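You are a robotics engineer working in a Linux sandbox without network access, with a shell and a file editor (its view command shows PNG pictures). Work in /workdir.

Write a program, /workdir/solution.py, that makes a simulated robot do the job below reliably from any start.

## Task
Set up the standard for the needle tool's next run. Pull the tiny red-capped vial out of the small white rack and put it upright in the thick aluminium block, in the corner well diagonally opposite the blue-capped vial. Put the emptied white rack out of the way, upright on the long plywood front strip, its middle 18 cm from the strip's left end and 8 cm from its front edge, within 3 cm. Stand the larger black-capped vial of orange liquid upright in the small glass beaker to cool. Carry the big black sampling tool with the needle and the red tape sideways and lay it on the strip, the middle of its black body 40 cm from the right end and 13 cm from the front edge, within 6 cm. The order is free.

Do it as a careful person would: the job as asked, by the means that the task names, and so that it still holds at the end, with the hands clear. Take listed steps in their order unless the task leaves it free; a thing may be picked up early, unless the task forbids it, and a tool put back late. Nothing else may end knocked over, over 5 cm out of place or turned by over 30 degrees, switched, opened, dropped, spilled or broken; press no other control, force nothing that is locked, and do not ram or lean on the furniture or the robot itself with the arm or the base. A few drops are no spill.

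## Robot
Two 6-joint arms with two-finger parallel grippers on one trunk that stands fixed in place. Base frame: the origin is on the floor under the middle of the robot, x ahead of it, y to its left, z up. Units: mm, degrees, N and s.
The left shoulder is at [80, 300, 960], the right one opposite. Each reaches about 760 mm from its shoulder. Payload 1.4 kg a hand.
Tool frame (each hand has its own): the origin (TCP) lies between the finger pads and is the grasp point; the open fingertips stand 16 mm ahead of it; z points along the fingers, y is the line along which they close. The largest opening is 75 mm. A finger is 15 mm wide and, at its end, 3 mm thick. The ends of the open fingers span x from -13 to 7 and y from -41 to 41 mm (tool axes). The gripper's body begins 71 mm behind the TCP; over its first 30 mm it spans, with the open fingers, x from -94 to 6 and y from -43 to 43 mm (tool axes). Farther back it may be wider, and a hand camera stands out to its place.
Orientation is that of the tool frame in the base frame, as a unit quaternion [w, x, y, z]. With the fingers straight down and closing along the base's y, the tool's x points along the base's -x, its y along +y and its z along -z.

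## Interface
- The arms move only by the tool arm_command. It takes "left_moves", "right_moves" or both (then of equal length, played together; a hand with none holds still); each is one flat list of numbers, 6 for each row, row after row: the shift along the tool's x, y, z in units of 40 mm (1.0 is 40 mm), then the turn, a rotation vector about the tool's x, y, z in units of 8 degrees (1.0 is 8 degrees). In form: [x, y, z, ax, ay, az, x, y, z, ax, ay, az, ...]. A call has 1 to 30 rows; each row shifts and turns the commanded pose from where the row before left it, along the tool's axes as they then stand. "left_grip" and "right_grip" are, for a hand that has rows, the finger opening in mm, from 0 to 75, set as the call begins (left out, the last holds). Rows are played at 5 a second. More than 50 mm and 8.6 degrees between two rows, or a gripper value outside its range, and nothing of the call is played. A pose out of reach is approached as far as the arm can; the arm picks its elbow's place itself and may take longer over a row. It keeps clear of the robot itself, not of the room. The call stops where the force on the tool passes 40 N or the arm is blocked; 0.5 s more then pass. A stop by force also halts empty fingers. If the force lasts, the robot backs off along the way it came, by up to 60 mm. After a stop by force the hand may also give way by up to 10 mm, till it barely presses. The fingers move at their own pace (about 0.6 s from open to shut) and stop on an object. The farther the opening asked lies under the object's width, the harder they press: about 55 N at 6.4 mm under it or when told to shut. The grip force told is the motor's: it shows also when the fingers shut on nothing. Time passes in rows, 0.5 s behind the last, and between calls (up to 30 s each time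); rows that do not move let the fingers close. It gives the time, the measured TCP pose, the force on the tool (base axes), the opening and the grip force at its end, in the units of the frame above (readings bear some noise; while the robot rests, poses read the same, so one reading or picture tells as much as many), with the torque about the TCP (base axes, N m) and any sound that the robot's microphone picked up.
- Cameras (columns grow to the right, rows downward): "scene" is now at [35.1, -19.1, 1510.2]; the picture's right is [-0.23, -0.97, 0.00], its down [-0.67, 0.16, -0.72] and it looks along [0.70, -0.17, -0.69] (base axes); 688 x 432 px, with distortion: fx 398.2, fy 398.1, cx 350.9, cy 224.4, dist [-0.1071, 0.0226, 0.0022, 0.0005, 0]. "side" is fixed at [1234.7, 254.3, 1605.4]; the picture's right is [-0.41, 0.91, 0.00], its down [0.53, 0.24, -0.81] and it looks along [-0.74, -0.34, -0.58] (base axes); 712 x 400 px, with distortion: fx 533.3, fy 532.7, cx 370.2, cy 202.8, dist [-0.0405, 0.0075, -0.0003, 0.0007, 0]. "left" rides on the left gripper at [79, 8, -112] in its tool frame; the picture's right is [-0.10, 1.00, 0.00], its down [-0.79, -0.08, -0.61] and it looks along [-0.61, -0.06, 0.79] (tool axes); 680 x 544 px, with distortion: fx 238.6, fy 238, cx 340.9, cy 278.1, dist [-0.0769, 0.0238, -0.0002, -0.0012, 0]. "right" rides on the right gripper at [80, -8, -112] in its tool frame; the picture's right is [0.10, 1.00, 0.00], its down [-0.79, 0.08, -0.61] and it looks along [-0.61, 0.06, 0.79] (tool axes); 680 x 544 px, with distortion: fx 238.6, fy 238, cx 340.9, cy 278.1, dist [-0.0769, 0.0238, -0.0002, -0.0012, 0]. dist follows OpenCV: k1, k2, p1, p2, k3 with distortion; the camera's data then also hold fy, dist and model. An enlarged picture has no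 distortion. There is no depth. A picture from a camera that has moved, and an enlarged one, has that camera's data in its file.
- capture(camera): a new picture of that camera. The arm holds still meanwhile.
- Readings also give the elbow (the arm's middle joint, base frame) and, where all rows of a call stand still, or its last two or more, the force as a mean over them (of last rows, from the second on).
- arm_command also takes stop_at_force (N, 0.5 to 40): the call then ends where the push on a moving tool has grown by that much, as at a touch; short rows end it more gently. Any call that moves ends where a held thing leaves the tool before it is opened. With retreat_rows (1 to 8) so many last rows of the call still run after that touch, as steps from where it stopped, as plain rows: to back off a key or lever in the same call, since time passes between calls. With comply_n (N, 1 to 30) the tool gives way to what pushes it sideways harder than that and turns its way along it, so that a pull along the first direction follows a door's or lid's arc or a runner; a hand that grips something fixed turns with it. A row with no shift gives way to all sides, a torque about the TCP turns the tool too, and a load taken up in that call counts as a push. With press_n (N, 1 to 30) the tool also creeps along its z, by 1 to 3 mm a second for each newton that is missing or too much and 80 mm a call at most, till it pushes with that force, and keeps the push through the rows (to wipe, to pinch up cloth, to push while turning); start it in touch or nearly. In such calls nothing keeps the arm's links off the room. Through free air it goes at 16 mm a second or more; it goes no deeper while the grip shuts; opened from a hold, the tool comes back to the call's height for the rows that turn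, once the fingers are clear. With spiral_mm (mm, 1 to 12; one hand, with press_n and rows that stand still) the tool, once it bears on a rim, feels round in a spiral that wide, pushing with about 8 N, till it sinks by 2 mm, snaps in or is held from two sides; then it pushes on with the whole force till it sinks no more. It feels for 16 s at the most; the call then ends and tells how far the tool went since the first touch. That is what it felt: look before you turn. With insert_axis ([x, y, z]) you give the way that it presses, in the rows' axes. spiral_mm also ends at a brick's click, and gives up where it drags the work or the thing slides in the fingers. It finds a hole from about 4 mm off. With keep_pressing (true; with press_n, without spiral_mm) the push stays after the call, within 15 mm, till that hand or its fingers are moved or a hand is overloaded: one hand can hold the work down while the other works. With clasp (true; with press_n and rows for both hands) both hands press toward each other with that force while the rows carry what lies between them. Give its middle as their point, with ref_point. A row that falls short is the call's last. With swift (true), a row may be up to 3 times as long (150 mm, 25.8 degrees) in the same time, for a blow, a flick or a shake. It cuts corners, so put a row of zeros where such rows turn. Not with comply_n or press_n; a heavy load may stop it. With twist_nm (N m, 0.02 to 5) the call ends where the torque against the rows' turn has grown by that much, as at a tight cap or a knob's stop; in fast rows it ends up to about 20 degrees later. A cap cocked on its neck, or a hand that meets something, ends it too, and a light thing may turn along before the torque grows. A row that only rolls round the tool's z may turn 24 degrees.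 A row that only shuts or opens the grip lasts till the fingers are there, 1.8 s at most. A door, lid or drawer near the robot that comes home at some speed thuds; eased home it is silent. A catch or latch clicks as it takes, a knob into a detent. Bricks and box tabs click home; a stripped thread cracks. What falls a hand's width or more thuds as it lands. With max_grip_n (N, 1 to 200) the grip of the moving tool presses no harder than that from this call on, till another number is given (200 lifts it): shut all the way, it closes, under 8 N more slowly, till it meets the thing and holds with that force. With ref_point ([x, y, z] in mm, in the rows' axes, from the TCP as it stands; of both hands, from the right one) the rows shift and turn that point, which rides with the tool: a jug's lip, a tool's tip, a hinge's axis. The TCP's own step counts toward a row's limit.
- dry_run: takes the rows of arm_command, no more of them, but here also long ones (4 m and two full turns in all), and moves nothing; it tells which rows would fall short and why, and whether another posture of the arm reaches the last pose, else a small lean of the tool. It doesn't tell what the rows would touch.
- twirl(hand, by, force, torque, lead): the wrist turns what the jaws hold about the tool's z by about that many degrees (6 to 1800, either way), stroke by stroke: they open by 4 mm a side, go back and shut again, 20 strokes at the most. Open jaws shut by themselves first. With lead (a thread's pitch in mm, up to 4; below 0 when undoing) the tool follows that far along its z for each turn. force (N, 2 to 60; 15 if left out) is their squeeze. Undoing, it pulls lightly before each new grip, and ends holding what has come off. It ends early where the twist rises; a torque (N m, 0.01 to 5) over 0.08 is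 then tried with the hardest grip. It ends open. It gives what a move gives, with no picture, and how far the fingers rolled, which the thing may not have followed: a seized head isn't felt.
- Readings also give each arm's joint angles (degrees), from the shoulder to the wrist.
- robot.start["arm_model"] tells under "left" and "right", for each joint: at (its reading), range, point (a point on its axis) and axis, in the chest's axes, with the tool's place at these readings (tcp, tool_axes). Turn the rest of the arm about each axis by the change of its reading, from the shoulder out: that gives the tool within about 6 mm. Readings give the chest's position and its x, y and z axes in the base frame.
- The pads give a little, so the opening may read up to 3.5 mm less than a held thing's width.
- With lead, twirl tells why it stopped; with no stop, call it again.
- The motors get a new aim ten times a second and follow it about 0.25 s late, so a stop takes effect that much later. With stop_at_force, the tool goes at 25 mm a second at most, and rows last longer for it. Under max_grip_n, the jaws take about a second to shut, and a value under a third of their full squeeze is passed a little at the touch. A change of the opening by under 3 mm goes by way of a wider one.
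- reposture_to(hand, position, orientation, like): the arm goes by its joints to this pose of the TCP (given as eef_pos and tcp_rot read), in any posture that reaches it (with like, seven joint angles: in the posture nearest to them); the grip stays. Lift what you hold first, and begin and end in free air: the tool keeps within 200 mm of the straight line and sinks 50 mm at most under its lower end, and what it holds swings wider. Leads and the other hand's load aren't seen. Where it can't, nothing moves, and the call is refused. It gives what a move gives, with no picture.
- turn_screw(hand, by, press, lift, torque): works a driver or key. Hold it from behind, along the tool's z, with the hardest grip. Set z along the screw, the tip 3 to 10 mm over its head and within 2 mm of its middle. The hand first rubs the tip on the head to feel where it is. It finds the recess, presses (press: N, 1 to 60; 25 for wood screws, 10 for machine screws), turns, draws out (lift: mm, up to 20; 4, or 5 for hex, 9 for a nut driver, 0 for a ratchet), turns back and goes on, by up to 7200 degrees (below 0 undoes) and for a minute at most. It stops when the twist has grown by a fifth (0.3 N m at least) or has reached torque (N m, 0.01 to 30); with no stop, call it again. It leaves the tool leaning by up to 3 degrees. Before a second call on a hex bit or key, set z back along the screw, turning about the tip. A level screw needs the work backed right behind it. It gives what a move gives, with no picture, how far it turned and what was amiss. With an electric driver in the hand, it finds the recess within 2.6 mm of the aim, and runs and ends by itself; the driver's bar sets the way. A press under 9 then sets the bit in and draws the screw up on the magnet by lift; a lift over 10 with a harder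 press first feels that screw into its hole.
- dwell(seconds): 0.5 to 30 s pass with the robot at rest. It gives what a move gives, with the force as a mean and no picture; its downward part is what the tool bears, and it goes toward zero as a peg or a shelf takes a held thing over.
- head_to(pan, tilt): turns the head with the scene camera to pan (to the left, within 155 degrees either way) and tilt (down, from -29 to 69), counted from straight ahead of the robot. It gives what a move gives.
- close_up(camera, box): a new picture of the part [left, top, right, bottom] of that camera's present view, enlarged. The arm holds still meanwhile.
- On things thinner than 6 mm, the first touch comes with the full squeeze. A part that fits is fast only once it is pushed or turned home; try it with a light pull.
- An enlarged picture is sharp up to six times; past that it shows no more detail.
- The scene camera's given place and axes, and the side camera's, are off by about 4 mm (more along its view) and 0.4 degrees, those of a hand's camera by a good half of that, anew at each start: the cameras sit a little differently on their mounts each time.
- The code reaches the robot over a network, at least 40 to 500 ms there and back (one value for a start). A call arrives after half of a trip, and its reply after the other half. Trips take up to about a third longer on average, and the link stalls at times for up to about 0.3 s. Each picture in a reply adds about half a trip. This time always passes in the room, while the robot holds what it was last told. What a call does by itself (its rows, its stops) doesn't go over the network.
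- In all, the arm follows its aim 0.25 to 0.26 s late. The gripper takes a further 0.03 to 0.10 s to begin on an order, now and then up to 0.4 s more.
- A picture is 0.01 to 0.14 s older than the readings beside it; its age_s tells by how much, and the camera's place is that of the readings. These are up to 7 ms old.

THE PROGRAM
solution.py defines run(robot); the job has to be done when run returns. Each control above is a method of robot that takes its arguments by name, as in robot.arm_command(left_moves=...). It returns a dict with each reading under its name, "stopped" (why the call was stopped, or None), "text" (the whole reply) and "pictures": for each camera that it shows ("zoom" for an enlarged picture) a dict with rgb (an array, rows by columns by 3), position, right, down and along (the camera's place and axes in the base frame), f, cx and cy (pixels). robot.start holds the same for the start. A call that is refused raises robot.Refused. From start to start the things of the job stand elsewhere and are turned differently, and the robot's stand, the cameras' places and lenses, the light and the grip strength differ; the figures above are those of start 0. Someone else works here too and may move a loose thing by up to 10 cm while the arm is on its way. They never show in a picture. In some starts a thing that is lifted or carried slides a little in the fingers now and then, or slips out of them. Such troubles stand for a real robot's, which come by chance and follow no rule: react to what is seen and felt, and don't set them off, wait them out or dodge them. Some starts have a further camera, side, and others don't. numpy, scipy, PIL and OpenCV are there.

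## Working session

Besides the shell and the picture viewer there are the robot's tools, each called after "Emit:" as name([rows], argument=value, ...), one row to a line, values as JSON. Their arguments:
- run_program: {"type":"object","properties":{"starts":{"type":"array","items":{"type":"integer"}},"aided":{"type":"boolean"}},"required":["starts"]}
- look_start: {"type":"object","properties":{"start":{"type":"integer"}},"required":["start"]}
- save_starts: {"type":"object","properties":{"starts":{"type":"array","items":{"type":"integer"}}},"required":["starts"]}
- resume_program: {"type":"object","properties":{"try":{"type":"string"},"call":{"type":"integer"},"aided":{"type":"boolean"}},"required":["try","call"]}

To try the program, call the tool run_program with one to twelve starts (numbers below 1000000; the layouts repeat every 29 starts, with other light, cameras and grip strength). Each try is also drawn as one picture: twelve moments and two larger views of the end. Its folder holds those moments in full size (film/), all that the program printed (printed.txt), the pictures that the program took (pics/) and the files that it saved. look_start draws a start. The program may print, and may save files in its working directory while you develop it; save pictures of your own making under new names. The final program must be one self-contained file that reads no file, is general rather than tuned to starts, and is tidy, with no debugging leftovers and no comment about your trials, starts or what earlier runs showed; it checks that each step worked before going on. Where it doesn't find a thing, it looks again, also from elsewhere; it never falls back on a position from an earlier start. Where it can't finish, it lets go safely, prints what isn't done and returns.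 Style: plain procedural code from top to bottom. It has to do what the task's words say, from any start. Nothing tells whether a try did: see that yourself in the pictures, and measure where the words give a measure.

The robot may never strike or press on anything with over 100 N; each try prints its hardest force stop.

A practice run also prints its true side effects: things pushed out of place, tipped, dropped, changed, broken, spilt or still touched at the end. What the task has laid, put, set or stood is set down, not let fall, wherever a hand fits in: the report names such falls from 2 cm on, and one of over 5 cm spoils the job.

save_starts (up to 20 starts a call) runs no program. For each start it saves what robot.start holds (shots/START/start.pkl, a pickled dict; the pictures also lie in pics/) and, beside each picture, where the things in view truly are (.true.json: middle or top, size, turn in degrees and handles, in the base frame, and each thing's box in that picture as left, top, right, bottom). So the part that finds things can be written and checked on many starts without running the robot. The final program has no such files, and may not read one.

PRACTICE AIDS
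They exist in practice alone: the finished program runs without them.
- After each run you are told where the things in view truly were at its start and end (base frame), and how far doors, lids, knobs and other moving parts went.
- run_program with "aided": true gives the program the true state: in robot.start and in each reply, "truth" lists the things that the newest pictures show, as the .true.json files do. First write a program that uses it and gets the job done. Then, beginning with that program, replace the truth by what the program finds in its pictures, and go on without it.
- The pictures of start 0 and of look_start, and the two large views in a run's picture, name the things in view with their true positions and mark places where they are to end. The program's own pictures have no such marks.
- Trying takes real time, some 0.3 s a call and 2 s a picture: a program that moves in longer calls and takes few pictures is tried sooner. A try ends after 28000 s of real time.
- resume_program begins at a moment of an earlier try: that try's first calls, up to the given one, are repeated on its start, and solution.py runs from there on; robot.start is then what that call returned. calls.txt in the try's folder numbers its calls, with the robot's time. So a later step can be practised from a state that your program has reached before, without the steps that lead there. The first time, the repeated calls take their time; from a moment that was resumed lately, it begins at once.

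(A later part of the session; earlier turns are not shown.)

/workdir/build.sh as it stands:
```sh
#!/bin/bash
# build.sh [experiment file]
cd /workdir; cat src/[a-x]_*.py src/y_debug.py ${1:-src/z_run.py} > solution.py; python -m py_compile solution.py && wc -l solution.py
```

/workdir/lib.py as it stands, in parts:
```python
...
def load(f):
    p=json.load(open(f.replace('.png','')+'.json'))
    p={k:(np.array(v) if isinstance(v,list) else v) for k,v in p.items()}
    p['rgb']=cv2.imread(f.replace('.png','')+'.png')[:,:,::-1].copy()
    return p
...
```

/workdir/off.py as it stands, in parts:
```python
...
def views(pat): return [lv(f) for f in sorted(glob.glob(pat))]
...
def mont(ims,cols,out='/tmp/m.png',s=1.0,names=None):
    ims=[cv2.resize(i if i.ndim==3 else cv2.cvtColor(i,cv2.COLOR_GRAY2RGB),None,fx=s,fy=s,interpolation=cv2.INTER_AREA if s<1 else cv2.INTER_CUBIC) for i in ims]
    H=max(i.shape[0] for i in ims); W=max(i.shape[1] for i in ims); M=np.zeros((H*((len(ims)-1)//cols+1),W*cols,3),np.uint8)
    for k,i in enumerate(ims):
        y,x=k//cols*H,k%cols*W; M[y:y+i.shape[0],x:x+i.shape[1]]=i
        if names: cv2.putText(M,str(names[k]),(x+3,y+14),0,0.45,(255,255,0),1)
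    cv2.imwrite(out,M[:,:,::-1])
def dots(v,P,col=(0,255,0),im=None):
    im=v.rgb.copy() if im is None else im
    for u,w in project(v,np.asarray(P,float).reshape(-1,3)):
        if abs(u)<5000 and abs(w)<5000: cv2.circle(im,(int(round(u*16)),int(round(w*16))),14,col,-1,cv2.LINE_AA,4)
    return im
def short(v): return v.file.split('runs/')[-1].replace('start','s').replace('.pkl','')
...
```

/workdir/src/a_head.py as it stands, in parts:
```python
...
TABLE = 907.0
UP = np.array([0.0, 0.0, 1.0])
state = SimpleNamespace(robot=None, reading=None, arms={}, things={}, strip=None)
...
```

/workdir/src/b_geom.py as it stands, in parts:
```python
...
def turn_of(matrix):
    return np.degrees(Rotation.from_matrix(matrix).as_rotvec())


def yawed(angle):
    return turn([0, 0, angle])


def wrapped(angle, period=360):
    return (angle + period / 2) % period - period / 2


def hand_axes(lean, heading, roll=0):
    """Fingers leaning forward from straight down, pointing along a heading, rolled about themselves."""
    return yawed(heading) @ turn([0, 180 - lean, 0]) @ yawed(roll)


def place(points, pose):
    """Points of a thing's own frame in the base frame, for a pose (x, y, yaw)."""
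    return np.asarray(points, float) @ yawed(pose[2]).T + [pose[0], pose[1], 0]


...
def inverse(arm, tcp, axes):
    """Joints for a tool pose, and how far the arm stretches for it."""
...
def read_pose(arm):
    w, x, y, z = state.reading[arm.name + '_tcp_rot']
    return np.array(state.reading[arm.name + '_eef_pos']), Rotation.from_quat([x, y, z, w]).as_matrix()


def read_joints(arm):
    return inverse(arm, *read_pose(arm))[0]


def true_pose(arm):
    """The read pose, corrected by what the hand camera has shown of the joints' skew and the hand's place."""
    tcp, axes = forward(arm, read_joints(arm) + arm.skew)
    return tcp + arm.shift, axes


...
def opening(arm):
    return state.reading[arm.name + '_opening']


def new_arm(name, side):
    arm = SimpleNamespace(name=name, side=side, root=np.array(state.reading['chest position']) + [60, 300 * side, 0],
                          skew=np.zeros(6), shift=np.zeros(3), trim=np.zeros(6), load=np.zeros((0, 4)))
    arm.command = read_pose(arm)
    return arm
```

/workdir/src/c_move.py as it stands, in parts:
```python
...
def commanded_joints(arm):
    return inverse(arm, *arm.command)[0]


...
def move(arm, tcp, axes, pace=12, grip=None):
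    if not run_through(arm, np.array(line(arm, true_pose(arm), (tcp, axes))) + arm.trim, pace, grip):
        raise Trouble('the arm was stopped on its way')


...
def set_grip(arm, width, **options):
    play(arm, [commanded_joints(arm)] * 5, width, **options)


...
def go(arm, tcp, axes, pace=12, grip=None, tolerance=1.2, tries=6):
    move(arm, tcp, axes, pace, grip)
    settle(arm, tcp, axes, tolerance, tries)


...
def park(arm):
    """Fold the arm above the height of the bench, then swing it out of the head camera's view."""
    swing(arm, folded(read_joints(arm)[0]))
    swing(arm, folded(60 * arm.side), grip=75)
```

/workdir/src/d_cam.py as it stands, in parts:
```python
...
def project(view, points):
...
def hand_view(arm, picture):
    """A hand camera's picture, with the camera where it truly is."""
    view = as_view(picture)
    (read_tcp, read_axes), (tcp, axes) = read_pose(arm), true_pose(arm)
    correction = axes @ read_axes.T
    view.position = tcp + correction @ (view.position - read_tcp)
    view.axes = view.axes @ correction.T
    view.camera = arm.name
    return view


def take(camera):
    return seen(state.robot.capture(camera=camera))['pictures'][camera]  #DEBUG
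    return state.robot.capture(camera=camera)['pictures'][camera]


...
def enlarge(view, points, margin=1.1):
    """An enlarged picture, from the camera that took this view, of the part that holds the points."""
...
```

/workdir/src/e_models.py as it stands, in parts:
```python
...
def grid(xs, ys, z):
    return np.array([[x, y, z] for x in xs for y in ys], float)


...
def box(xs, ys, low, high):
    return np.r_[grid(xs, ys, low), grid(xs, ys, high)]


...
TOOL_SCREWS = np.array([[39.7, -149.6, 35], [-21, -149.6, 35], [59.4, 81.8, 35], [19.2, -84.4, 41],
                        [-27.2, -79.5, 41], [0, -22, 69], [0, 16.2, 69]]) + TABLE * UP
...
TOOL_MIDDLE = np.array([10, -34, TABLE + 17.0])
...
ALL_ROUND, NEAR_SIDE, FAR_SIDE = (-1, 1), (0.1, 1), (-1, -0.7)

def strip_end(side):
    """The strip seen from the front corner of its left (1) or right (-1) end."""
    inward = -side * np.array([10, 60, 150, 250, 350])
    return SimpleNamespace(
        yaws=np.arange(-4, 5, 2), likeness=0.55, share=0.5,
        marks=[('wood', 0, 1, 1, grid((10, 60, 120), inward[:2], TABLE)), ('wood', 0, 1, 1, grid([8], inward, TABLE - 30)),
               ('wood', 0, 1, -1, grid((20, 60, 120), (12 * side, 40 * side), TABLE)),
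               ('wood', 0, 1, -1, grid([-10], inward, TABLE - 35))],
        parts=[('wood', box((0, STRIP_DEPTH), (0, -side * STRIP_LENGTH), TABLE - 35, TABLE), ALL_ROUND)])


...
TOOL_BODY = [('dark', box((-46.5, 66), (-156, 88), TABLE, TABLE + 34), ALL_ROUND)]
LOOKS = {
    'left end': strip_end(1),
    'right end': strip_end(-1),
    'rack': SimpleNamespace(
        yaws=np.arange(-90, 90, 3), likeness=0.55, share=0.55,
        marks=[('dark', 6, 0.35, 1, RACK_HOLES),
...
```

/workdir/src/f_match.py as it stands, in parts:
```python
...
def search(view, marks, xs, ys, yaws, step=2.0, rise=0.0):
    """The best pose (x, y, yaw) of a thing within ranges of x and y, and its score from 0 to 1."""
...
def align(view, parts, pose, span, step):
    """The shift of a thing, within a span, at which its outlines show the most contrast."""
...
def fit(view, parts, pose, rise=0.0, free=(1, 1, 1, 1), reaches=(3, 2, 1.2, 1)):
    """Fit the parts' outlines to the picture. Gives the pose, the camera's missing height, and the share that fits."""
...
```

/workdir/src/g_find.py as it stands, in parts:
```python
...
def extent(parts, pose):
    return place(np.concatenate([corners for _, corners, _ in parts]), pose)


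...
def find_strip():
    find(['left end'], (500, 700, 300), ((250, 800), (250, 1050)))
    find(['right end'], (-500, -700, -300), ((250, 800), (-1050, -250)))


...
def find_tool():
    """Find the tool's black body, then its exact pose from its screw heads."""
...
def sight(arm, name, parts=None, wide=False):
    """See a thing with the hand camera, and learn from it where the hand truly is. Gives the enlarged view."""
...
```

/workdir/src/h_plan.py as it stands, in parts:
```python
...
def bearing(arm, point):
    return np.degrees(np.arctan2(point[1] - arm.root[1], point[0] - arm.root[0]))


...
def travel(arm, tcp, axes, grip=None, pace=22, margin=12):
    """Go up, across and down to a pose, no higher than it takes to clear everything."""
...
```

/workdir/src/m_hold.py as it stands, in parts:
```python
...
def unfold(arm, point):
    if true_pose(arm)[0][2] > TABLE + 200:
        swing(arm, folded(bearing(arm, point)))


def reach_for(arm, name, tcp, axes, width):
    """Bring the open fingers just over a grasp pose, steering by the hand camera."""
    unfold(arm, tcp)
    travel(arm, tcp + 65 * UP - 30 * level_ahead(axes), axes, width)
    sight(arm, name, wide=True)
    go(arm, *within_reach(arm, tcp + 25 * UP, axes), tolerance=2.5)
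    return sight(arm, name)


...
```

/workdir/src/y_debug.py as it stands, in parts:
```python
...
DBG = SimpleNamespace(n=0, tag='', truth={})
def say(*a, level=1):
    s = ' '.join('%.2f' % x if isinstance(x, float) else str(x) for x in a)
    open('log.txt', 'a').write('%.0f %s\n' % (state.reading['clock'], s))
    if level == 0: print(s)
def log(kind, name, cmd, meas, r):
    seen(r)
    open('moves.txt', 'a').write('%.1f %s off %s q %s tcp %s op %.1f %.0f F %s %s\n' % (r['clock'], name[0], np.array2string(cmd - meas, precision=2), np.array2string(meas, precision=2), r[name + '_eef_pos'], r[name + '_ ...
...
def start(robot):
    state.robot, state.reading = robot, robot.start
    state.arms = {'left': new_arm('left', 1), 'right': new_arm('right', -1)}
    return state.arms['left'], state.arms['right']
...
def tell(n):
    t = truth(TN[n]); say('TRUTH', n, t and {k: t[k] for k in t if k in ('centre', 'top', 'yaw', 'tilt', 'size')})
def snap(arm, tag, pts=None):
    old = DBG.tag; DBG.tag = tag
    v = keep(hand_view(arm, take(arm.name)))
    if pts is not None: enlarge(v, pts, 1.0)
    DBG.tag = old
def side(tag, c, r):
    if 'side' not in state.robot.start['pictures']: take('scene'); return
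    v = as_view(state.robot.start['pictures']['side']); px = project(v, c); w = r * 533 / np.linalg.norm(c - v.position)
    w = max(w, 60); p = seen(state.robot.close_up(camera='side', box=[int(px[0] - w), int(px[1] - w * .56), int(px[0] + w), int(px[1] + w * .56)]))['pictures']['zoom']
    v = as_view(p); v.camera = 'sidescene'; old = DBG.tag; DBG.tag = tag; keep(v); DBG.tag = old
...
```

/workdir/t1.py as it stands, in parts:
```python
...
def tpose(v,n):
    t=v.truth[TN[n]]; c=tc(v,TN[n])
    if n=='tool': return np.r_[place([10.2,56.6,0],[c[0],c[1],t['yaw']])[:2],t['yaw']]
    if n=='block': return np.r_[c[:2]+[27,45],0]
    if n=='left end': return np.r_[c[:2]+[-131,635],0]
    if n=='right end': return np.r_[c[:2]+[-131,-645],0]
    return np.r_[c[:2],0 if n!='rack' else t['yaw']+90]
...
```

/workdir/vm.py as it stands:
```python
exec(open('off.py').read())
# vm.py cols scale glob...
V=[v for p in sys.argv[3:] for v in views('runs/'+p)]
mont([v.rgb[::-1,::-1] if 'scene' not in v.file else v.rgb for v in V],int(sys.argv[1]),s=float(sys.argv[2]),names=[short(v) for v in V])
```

View /tmp/m.png

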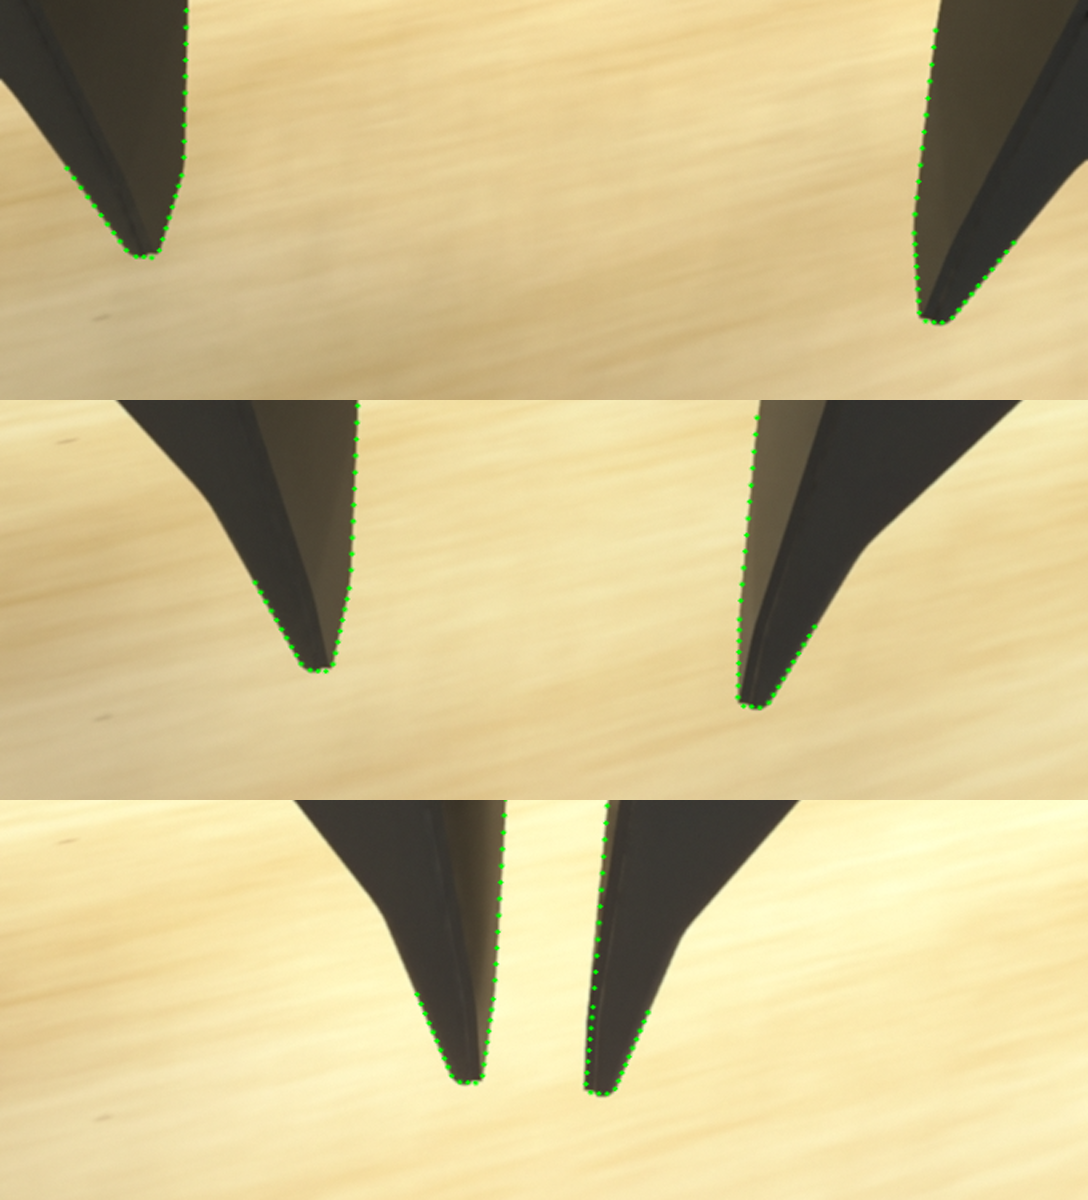

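```bash
cd /workdir; python - <<'E'
s=open('src/b_geom.py').read()
s=s.replace("skew=np.zeros(6), shift=np.zeros(3), trim=np.zeros(6), load=np.zeros((0, 4)))","skew=np.zeros(6), shift=np.zeros(3), trim=np.zeros(6), mount=np.zeros(3), load=np.zeros((0, 4)))")
open('src/b_geom.py','w').write(s)
s=open('src/d_cam.py').read()
s=s.replace("view.position = tcp + correction @ (view.position - read_tcp)","view.position = tcp + correction @ (view.position - read_tcp) - axes @ arm.mount")
open('src/d_cam.py','w').write(s)
s=open('src/e_models.py').read()
s=s.replace("""def strip_end(side):""","""def fingertips(width):
    \"\"\"The ends of both fingers, in tool axes.\"\"\"
    corners = ((5, 0.3, 16), (-6, 0.3, 16), (-20.2, 0.3, 0), (5, 0.3, 0), (5, 3, 16), (5, 5.9, 0))
    return [('dark', np.array([(x, side * (width / 2 + y), z) for x, y, z in corners]), ALL_ROUND) for side in (-1, 1)]


def strip_end(side):""")
open('src/e_models.py','w').write(s)
s=open('src/m_hold.py').read()
s=s.replace('''def reach_for(''','''def calibrate(arm):
    """Learn how the hand camera sits on its mount, from the fingertips seen against bare plywood."""
    end = state.things[arm.name + ' end']
    for inward in (70, 150, 230):
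        tcp = np.array([end[0], end[1] - arm.side * (inward + 80 * (arm.side < 0)), TABLE + 100])
        unfold(arm, tcp)
        travel(arm, tcp, hand_axes(15, bearing(arm, tcp)), grip=65)
        set_grip(arm, 65)
        tcp, axes = true_pose(arm)
        parts = fingertips(opening(arm))
        view = enlarge(hand_view(arm, take(arm.name)), tcp + extent(parts, (0, 0, 0)) @ axes.T, 1.25)
        view.position, view.axes = (view.position - tcp) @ axes, view.axes @ axes
        shift = align(view, parts, np.zeros(3), 7, 0.7)
        pose, rise, share = fit(view, parts, np.r_[shift[:2], 0], -shift[2], (1, 1, 0, 1), (1.5, 1, 0.7, 0.5))
        say('mount', arm.name, np.array2string(np.r_[pose[:2], -rise], precision=2), float(share))  #DEBUG
        if share > 0.5:
            arm.mount = np.r_[pose[:2], -rise]
            return


def reach_for(''')
open('src/m_hold.py','w').write(s)
E
cat > src/o_tool.py <<'E'


# ---------------------------------------------------------------- the sampling tool

TOOL_WEIGHT = 10.0


def tool_goal():
    return np.r_[state.things['right end'][:2] + [130, 400], TOOL_MIDDLE[2]]


def tool_hold(pose, lean):
    """The hand's pose on the tool: on the bracket if that faces the robot, else round the nearer vial's cradle."""
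    heading = wrapped(pose[2], 180)
    if abs(wrapped(pose[2])) > 90:
        axes = hand_axes(lean, heading)
        return place([58, -63, TABLE + 43], pose) - axes @ [6, 0, 16], axes
    axes = hand_axes(lean, heading, 90)
    return place([-26.5, -30, TABLE + 54], pose) - axes @ [0, -2.8 * np.sign(axes[2, 1]) * -1, 11], axes


def bear(arm, shift, turned, force, pace=12):
    """Shift and turn the hand while it pushes upward with a force, which carries the weight of its load."""
    axes = read_pose(arm)[1]
    count = int(max(np.linalg.norm(shift) / pace, abs(turned) / 2, 3)) + 1
    up = axes.T @ UP
    rows = [[*((yawed(turned * row / count) @ axes).T @ shift / count / 40), *(up * turned / count / 8)] for row in range(count)]
    state.reading = state.robot.arm_command(**{arm.name + '_moves': [float(v) for v in np.ravel(rows)]}, press_n=float(force),
                                            insert_axis=[float(v) for v in up], keep_pressing=True)
    arm.command = read_pose(arm)
    log('bear', arm.name, read_joints(arm), read_joints(arm), state.reading)  #DEBUG
    say('bear', np.array(shift), float(force), true_pose(arm)[0] - DBG.tcp, turn_of(true_pose(arm)[1] @ DBG.axes.T), float(opening(arm)), state.reading['right_wrist_force'], state.reading['stopped'], state.reading.get('sound'))  #DEBUG
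    side('bear', true_pose(arm)[0], 250); tell('tool')  #DEBUG
E
sed -i 's/-2.8 \* np.sign(axes\[2, 1\]) \* -1/2.8 * np.sign(axes[2, 1])/' src/o_tool.py
cat > e8.py <<'E'
def run(robot):
    L, arm = start(robot); park(L); park(arm)
    DBG.tag = 'survey'; find_strip(); find_tool(); DBG.tag = 'mount'; calibrate(arm)
    pose = state.things['tool']; far = abs(wrapped(pose[2])) < 90; lean = 49 if far else 40
    tcp, axes = tool_hold(pose, lean); say('joints', *inverse(arm, tcp, axes))
    DBG.tag = 'tool'; way = -axes[:, 2] if far else UP
    travel(arm, tcp + 45 * way + 30 * UP, axes, 36 if far else 45); sight(arm, 'tool', wide=True)
    tcp, axes = tool_hold(pose, lean); go(arm, tcp + 25 * way, axes, tolerance=1.5); sight(arm, 'tool')
    tcp, axes = tool_hold(pose, lean); go(arm, tcp + 10 * way, axes, tolerance=1, pace=5)
    c = tcp + 16 * axes[:, 2]; snap(arm, 'tpre', c + box((-25, 25), (-15, 15), -25, 25)); say('pre', (true_pose(arm)[0] - tcp) @ axes)
    move(arm, tcp - (5 if far else 0) * way, axes, pace=3); say('in', (true_pose(arm)[0] - tcp) @ axes, commanded_joints(arm) - read_joints(arm))
    snap(arm, 'tpre', c + box((-25, 25), (-15, 15), -25, 25)); tell('tool')
    set_grip(arm, 0, max_grip_n=200); say('grip', float(opening(arm)), float(state.reading['right_grip_force']), (true_pose(arm)[0] - tcp) @ axes, commanded_joints(arm) - read_joints(arm))
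    snap(arm, 'tgrip', c + box((-25, 25), (-15, 15), -25, 25)); tell('tool')
    DBG.tcp, DBG.axes = tcp, axes = true_pose(arm)
    bear(arm, 20 * UP, 0, 10, 5); bear(arm, 0 * UP, 0, 10); bear(arm, 0 * UP, 0, 10)
    snap(arm, 'tgrip', true_pose(arm)[0] + 16 * axes[:, 2] + box((-25, 25), (-15, 15), -25, 25))
    goal = tool_goal(); turned = -wrapped(pose[2], 180); there = goal + yawed(turned) @ (tcp - place(TOOL_MIDDLE, pose))
    bear(arm, there + 25 * UP - true_pose(arm)[0], turned, 10)
    snap(arm, 'tgrip', true_pose(arm)[0] + 16 * axes[:, 2] + box((-25, 25), (-15, 15), -25, 25))
    bear(arm, there - true_pose(arm)[0], 0, 9, 5); bear(arm, 0 * UP, 0, 5); bear(arm, 0 * UP, 0, 1)
    tcp, axes = true_pose(arm); set_grip(arm, 38 if far else 45); say('open', true_pose(arm)[0] - tcp); move(arm, tcp + 35 * way, axes, pace=5); side('end', tcp, 250); tell('tool'); say('away', true_pose(arm)[0] - tcp)
E
./build.sh e8.py
```

```text
1140 solution.py
```

Emit:
run_program(starts=[0], aided=true)

```text
start 0: the program ran to its end; ended at 87 s after 57 calls; force stops 0; side effects: none; picture: runs/016_start0/film.png
truly, at the start (base frame, mm): red-capped standard vial middle [568.0, 242.0, 926.0], turned -90.0 degrees; front right well of the vial block top [623.0, 45.0, 926.0], turned -90.0 degrees; reaction vial middle [530.0, 170.0, 942.0], turned -90.0 degrees; small beaker middle [529.0, 107.0, 944.0], turned -44.0 degrees; white vial rack middle [604.0, 224.0, 915.0], turned -90.0 degrees; plywood front strip top [621.0, -135.0, 907.0], turned -90.0 degrees; needle sampling tool middle [659.0, -202.0, 948.0], turned 8.0 degrees; vial cap middle [568.0, 242.0, 942.0], turned -90.0 degrees; reaction vial cap middle [530.0, 170.0, 975.0], turned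 -90.0 degrees; syringe plunger middle [600.0, -159.0, 931.0], slid to 0.0 (shut 0.0, open 30.0); solvent vial middle [635.0, -148.0, 961.0], turned 8.0 degrees; solvent vial cap middle [634.0, -142.0, 961.0], turned 8.0 degrees; sample vial middle [677.0, 135.0, 942.0], turned -90.0 degrees; aluminum vial block middle [650.0, 90.0, 927.0], turned -90.0 degrees; vial cap middle [677.0, 135.0, 958.0], turned -90.0 degrees; solvent vial middle [687.0, -141.0, 961.0], turned 8.0 degrees
truly, at the end (base frame, mm): red-capped standard vial middle [568.0, 242.0, 926.0], turned -90.0 degrees; front right well of the vial block top [623.0, 45.0, 926.0], turned -90.0 degrees; reaction vial middle [530.0, 170.0, 942.0], turned -90.0 degrees; small beaker middle [529.0, 107.0, 944.0], turned -44.0 degrees; white vial rack middle [604.0, 224.0, 915.0], turned -90.0 degrees; plywood front strip top [621.0, -135.0, 907.0], turned -90.0 degrees; needle sampling tool middle [644.0, -258.0, 948.0], turned 8.0 degrees; solvent vial middle [621.0, -202.0, 961.0], turned -173.0 degrees; syringe plunger middle [586.0, -214.0, 931.0], slid to 0.0 (shut 0.0, open 30.0); solvent vial middle [673.0, -196.0, 961.0], turned 8.0 degrees; solvent vial cap middle [620.0, -196.0, 961.0], turned -173.0 degrees; solvent vial cap middle [672.0, -190.0, 961.0], turned 8.0 degrees; white data connector middle [764.0, -668.0, 910.0], turned -85.0 degrees; open vial middle [910.0, -215.0, 965.0], turned -90.0 degrees
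truly, parts that move: syringe plunger slides from 0 (shut) to 30 (open) mm: 0 at the start, 0 to 0 on the way, 0 at the end
```

```bash
cd /workdir; grep -v -e ' view ' runs/016_start0/log.txt | tail -n +5 | sed 's/.size.: [^]]*], //' | cut -c1-260; python vm.py 3 0.66 '016_start0/v0*_t[pg]*Z*'
```

```text
13 travel [ 485.5 -635.7 1007. ] height 1007.00
29 mount right [ 0.5  -0.46 -1.23] 0.37
29 travel [ 485.5 -555.7 1007. ] height 1007.00
33 mount right [-0.15  0.08  0.27] 0.64
33 joints [ 6.9 31.8 85.9 13.4  1.2 89. ] 417.27
33 travel [ 600.3 -187.7 1025.6] height 1001.80
41 look right [-1.8 -0.3  1.6] [ 0.2 -0.  -0.  -0.  -0.2 -2.3]
41 sight tool [ 1.4 -6.9 -4.3] yaw -0.4 0.72 shift [ 1.4 -6.9 -4.3]
46 settle 1 [ 0.2 -0.8  0.5] [ 0.3  0.6  0.4 -0.4 -0.3  0.2]
46 look right [-0.  -0.1  0.2] [ 0.2 -0.  -0.  -0.  -0.1 -2.4]
46 sight tool [ 0.6 -0.9 -0.3] yaw 0.1 0.75 shift [ 2.  -7.9 -4.6]
50 settle 1 [-0.6 -0.6 -0. ] [ 0.3  0.6 -0.6 -0.4 -0.6  0.5]
50 pre [ 0.5  0.4 -9.5]
53 in [0.8 2.6 0.2] [ 0.2  1.2  0.  -1.9 -0.3  0.2]
53 TRUTH tool {'centre': [664.0, -201.0, 948.0], 'yaw': 8.0, 'tilt': 0}
60 grip 28.80 55.00 [0.8 1.  0.9] [ 0.2  1.1 -0.1 -1.9 -0.4  0.3]
60 TRUTH tool {'centre': [666.0, -200.0, 948.0], 'yaw': 8.0, 'tilt': 0}
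63 bear [ 0.  0. 20.] 10.00 [-5.  -1.4 10.2] [-0.6  3.2 -0.1] 28.30 [-7.9, -2.3, -6.3] None None
63 TRUTH tool {'centre': [660.0, -202.0, 954.0], 'yaw': 8.0, 'tilt': 5}
64 bear [0. 0. 0.] 10.00 [-8.8 -2.1 16.7] [-1.   5.3 -0.1] 28.50 [-6.8, -1.5, -7.6] None None
64 TRUTH tool {'centre': [655.0, -203.0, 959.0], 'yaw': 8.0, 'tilt': 8}
66 bear [0. 0. 0.] 10.00 [-14.2  -2.9  22.1] [-1.3  7.3 -0.2] 28.10 [-12.7, -2.0, -9.3] None None
66 TRUTH tool {'centre': [649.0, -204.0, 962.0], 'yaw': 8.0, 'tilt': 11}
71 bear [ -50.5 -196.5    2.9] 10.00 [ -55.6 -197.4  130.5] [ 1.5  0.1 -8.5] 0.00 [-1.1, 1.0, -4.3] None None
71 TRUTH tool {'centre': [644.0, -258.0, 948.0], 'yaw': 8.0, 'tilt': 0}
78 bear [  -9.1   -2.  -130.5] 9.00 [ -64.8 -200.6   98.1] [ 1.6  0.  -8.5] 0.00 [3.7, -0.7, 0.9] None None
78 TRUTH tool {'centre': [644.0, -258.0, 948.0], 'yaw': 8.0, 'tilt': 0}
80 bear [0. 0. 0.] 5.00 [ -65.4 -200.4  114.9] [ 1.5 -0.2 -8.5] 0.00 [-1.5, 1.6, -2.3] None None
80 TRUTH tool {'centre': [644.0, -258.0, 948.0], 'yaw': 8.0, 'tilt': 0}
82 bear [0. 0. 0.] 1.00 [ -66.4 -200.1  133.3] [ 1.3 -0.8 -8.5] 0.00 [-2.6, 1.5, -2.5] None None
82 TRUTH tool {'centre': [644.0, -258.0, 948.0], 'yaw': 8.0, 'tilt': 0}
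84 open [-0.5  0.2  1.9]
86 TRUTH tool {'centre': [644.0, -258.0, 948.0], 'yaw': 8.0, 'tilt': 0}
86 away [-18.9  -6.2  18.1]
```

View /tmp/m.png

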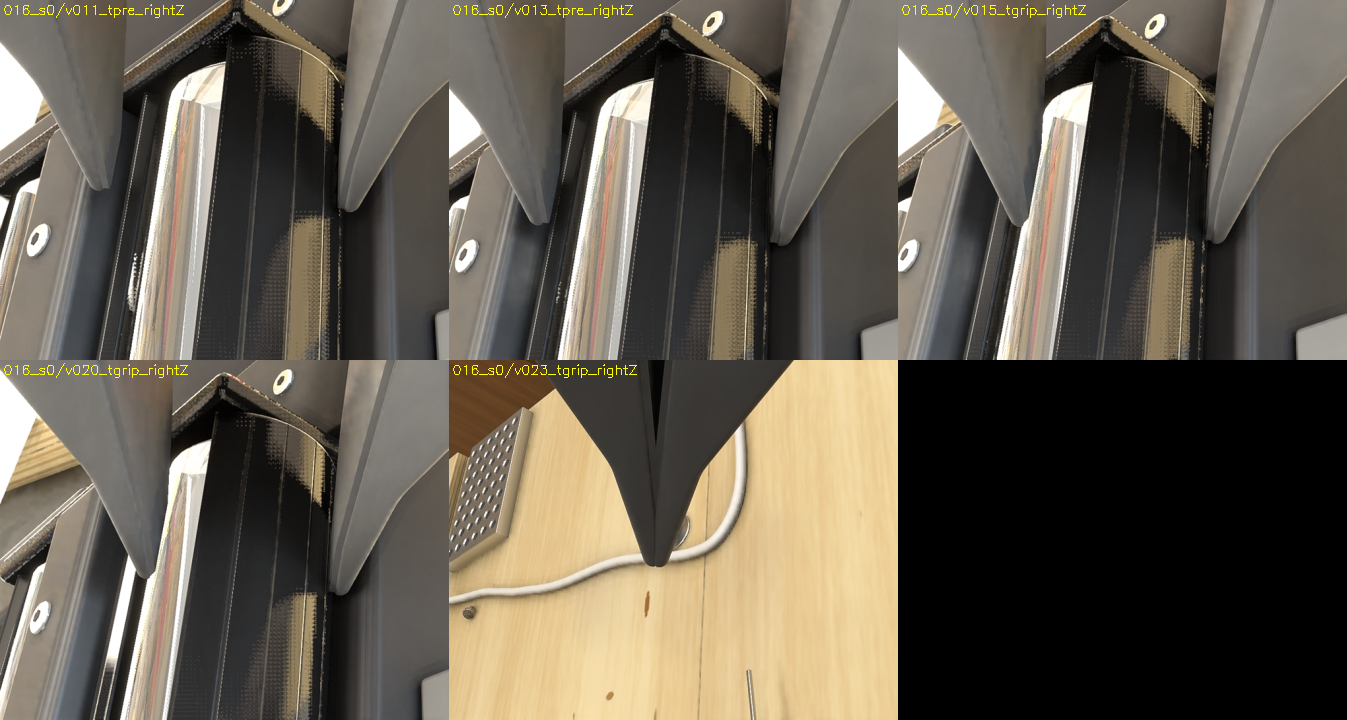

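```bash
cd /workdir; ls runs/016_start0 | grep -E 'tool_|tpre|mount' | tr '\n' ' '; cat > t11.py <<'E'
exec(open('off.py').read())
ims=[]
for v in views('runs/016_start0/v009*')+views('runs/016_start0/v011*'):
    pose=v.things['tool']; P=LOOKS['tool'].parts
    p,r,s=fit(v,P,pose,0,(1,1,0,1),(2,1.2,1)); print(p-pose,r,s)
    if 'tpre' in v.file: p,r=pose,0
    im=v.rgb.copy(); im=(255*(im/255.)**.6).astype(np.uint8)
    a=np.radians(np.arange(0,360,10)); Z=-r*UP
    for vv,col in ((-50,(0,255,0)),(15,(255,0,0))):
        for u0 in(-26.5,26.5): dots(v,place(np.c_[u0+14*np.cos(a),0*a+vv,961+14*np.sin(a)],p)+Z,col,im)
    dots(v,place(TOOL_SCREWS,p)+Z,(255,0,255),im); dots(v,place(grid((-9,9),np.arange(-50,28,4),975),p)+Z,(0,255,255),im); dots(v,place(grid([-46.5],np.arange(-150,88,4),941),p)+Z,(255,255,0),im)
    t,A=v.arms['right']['pose']; dots(v,t+extent(fingertips(v.arms['right']['opening']),(0,0,0))@A.T,(255,128,0),im)
    ims.append(im[::-1,::-1])
mont(ims,2,s=1.2)
E
python t11.py
```

```text
v004_mount_rightZ.pkl v005_mount_rightZ.pkl v006_tool_right.pkl v007_tool_rightZ.pkl v008_tool_right.pkl v009_tool_rightZ.pkl v010_tpre_right.pkl v011_tpre_rightZ.pkl v012_tpre_right.pkl v013_tpre_rightZ.pkl [-0.6  1.   0. ] -0.35377863395624054 0.7467532467532467
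[ 0.1 -0.2  0. ] -0.38899296981788845 0.6909090909090909
```

View /tmp/m.png

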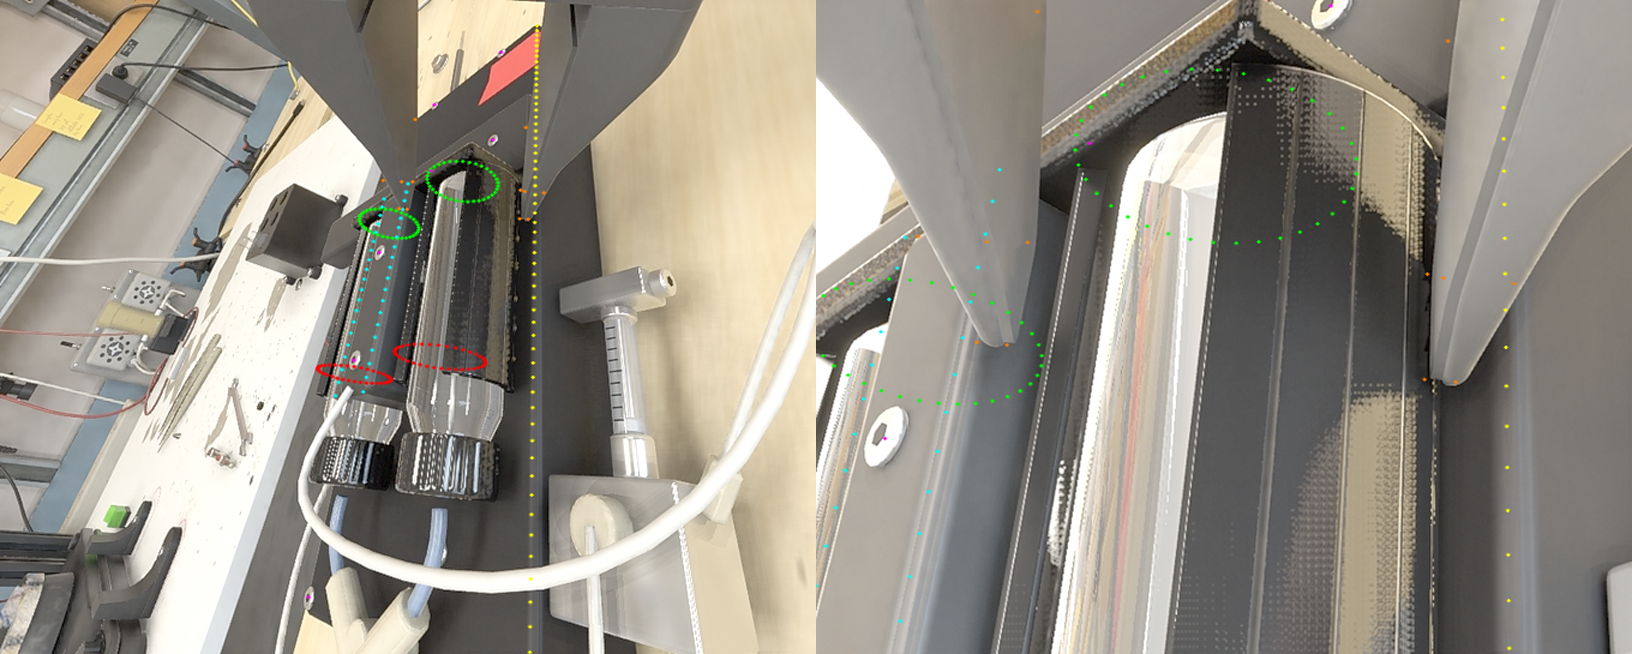

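```bash
cd /workdir; cat > t12.py <<'E'
exec(open('t1.py').read().split("if __name__")[0])
P=LOOKS['tool'].parts
def reg(v):
    pose=v.things.get('tool',None)
    if pose is None: pose=tpose(v,'tool')
    if 'scene' in v.file:
        p,sc=search(v,LOOKS['tool'].marks,(pose[0]-35,pose[0]+35),(pose[1]-35,pose[1]+35),pose[2]+LOOKS['tool'].yaws,1.); sh=np.zeros(3)
    else: p=pose; sh=align(v,P+TOOL_BODY,pose,30,1.5)
    p,r,s=fit(v,P,p+[sh[0],sh[1],0],-sh[2],(1,1,1,1),(2,1.2,1,.7))
    v.position=(v.position+r*UP-[p[0],p[1],0])@yawed(p[2]); v.axes=v.axes@yawed(p[2]); return v,s
def g(v): return (255*(v.rgb/255.)**.55).astype(np.uint8)
if __name__=='__main__':
  ims=[]
  for v in views('runs/016_start0/v00[79]*')+views('runs/010_start28/v018*')+views('runs/010_start22/v018*')+views('runs/010_start15/v018*')+views('runs/015_start16/v*_tool_rightZ*')[:1]+views('runs/010_start11/v016*')+views('runs/010_start28/v*stool*'):
    v,s=reg(v); print(short(v),v.position,'%.2f'%s)
    U,Z=np.meshgrid(np.arange(-55,55,.2),np.arange(990,925,-.2))
    for vv in (-52,):
        px=project(v,np.dstack([U,0*U+vv,Z])).astype(np.float32); im=cv2.remap(g(v),px[...,0],px[...,1],cv2.INTER_CUBIC)
        for u in range(-50,51,10):
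            for z in range(930,990,10): cv2.circle(im,(int((u+55)*5),int((990-z)*5)),1,(255,0,0) if u and z!=960 else (0,255,0),-1)
        ims.append(im)
  mont(ims,2,s=1.2)
E
python t12.py
```

```text
016_s0/v007_tool_rightZ [-164.5   42.1 1085.4] 0.72
016_s0/v009_tool_rightZ [-146.1   49.7 1049.5] 0.75
010_s28/v018_tool_rightZ [-142.    46.5 1066.7] 0.79
010_s22/v018_tool_rightZ [-162.3   49.4 1047.7] 0.73
010_s15/v018_tool_rightZ [-140.4   40.9 1068.2] 0.66
015_s16/v010_tool_rightZ [ 228.1  -44.4 1048.8] 0.80
010_s11/v016_tool_rightZ [ 228.2  -61.2 1041.9] 0.75
010_s28/v006_stool_sceneZ [-555.3   42.1 1513.8] 0.94
```

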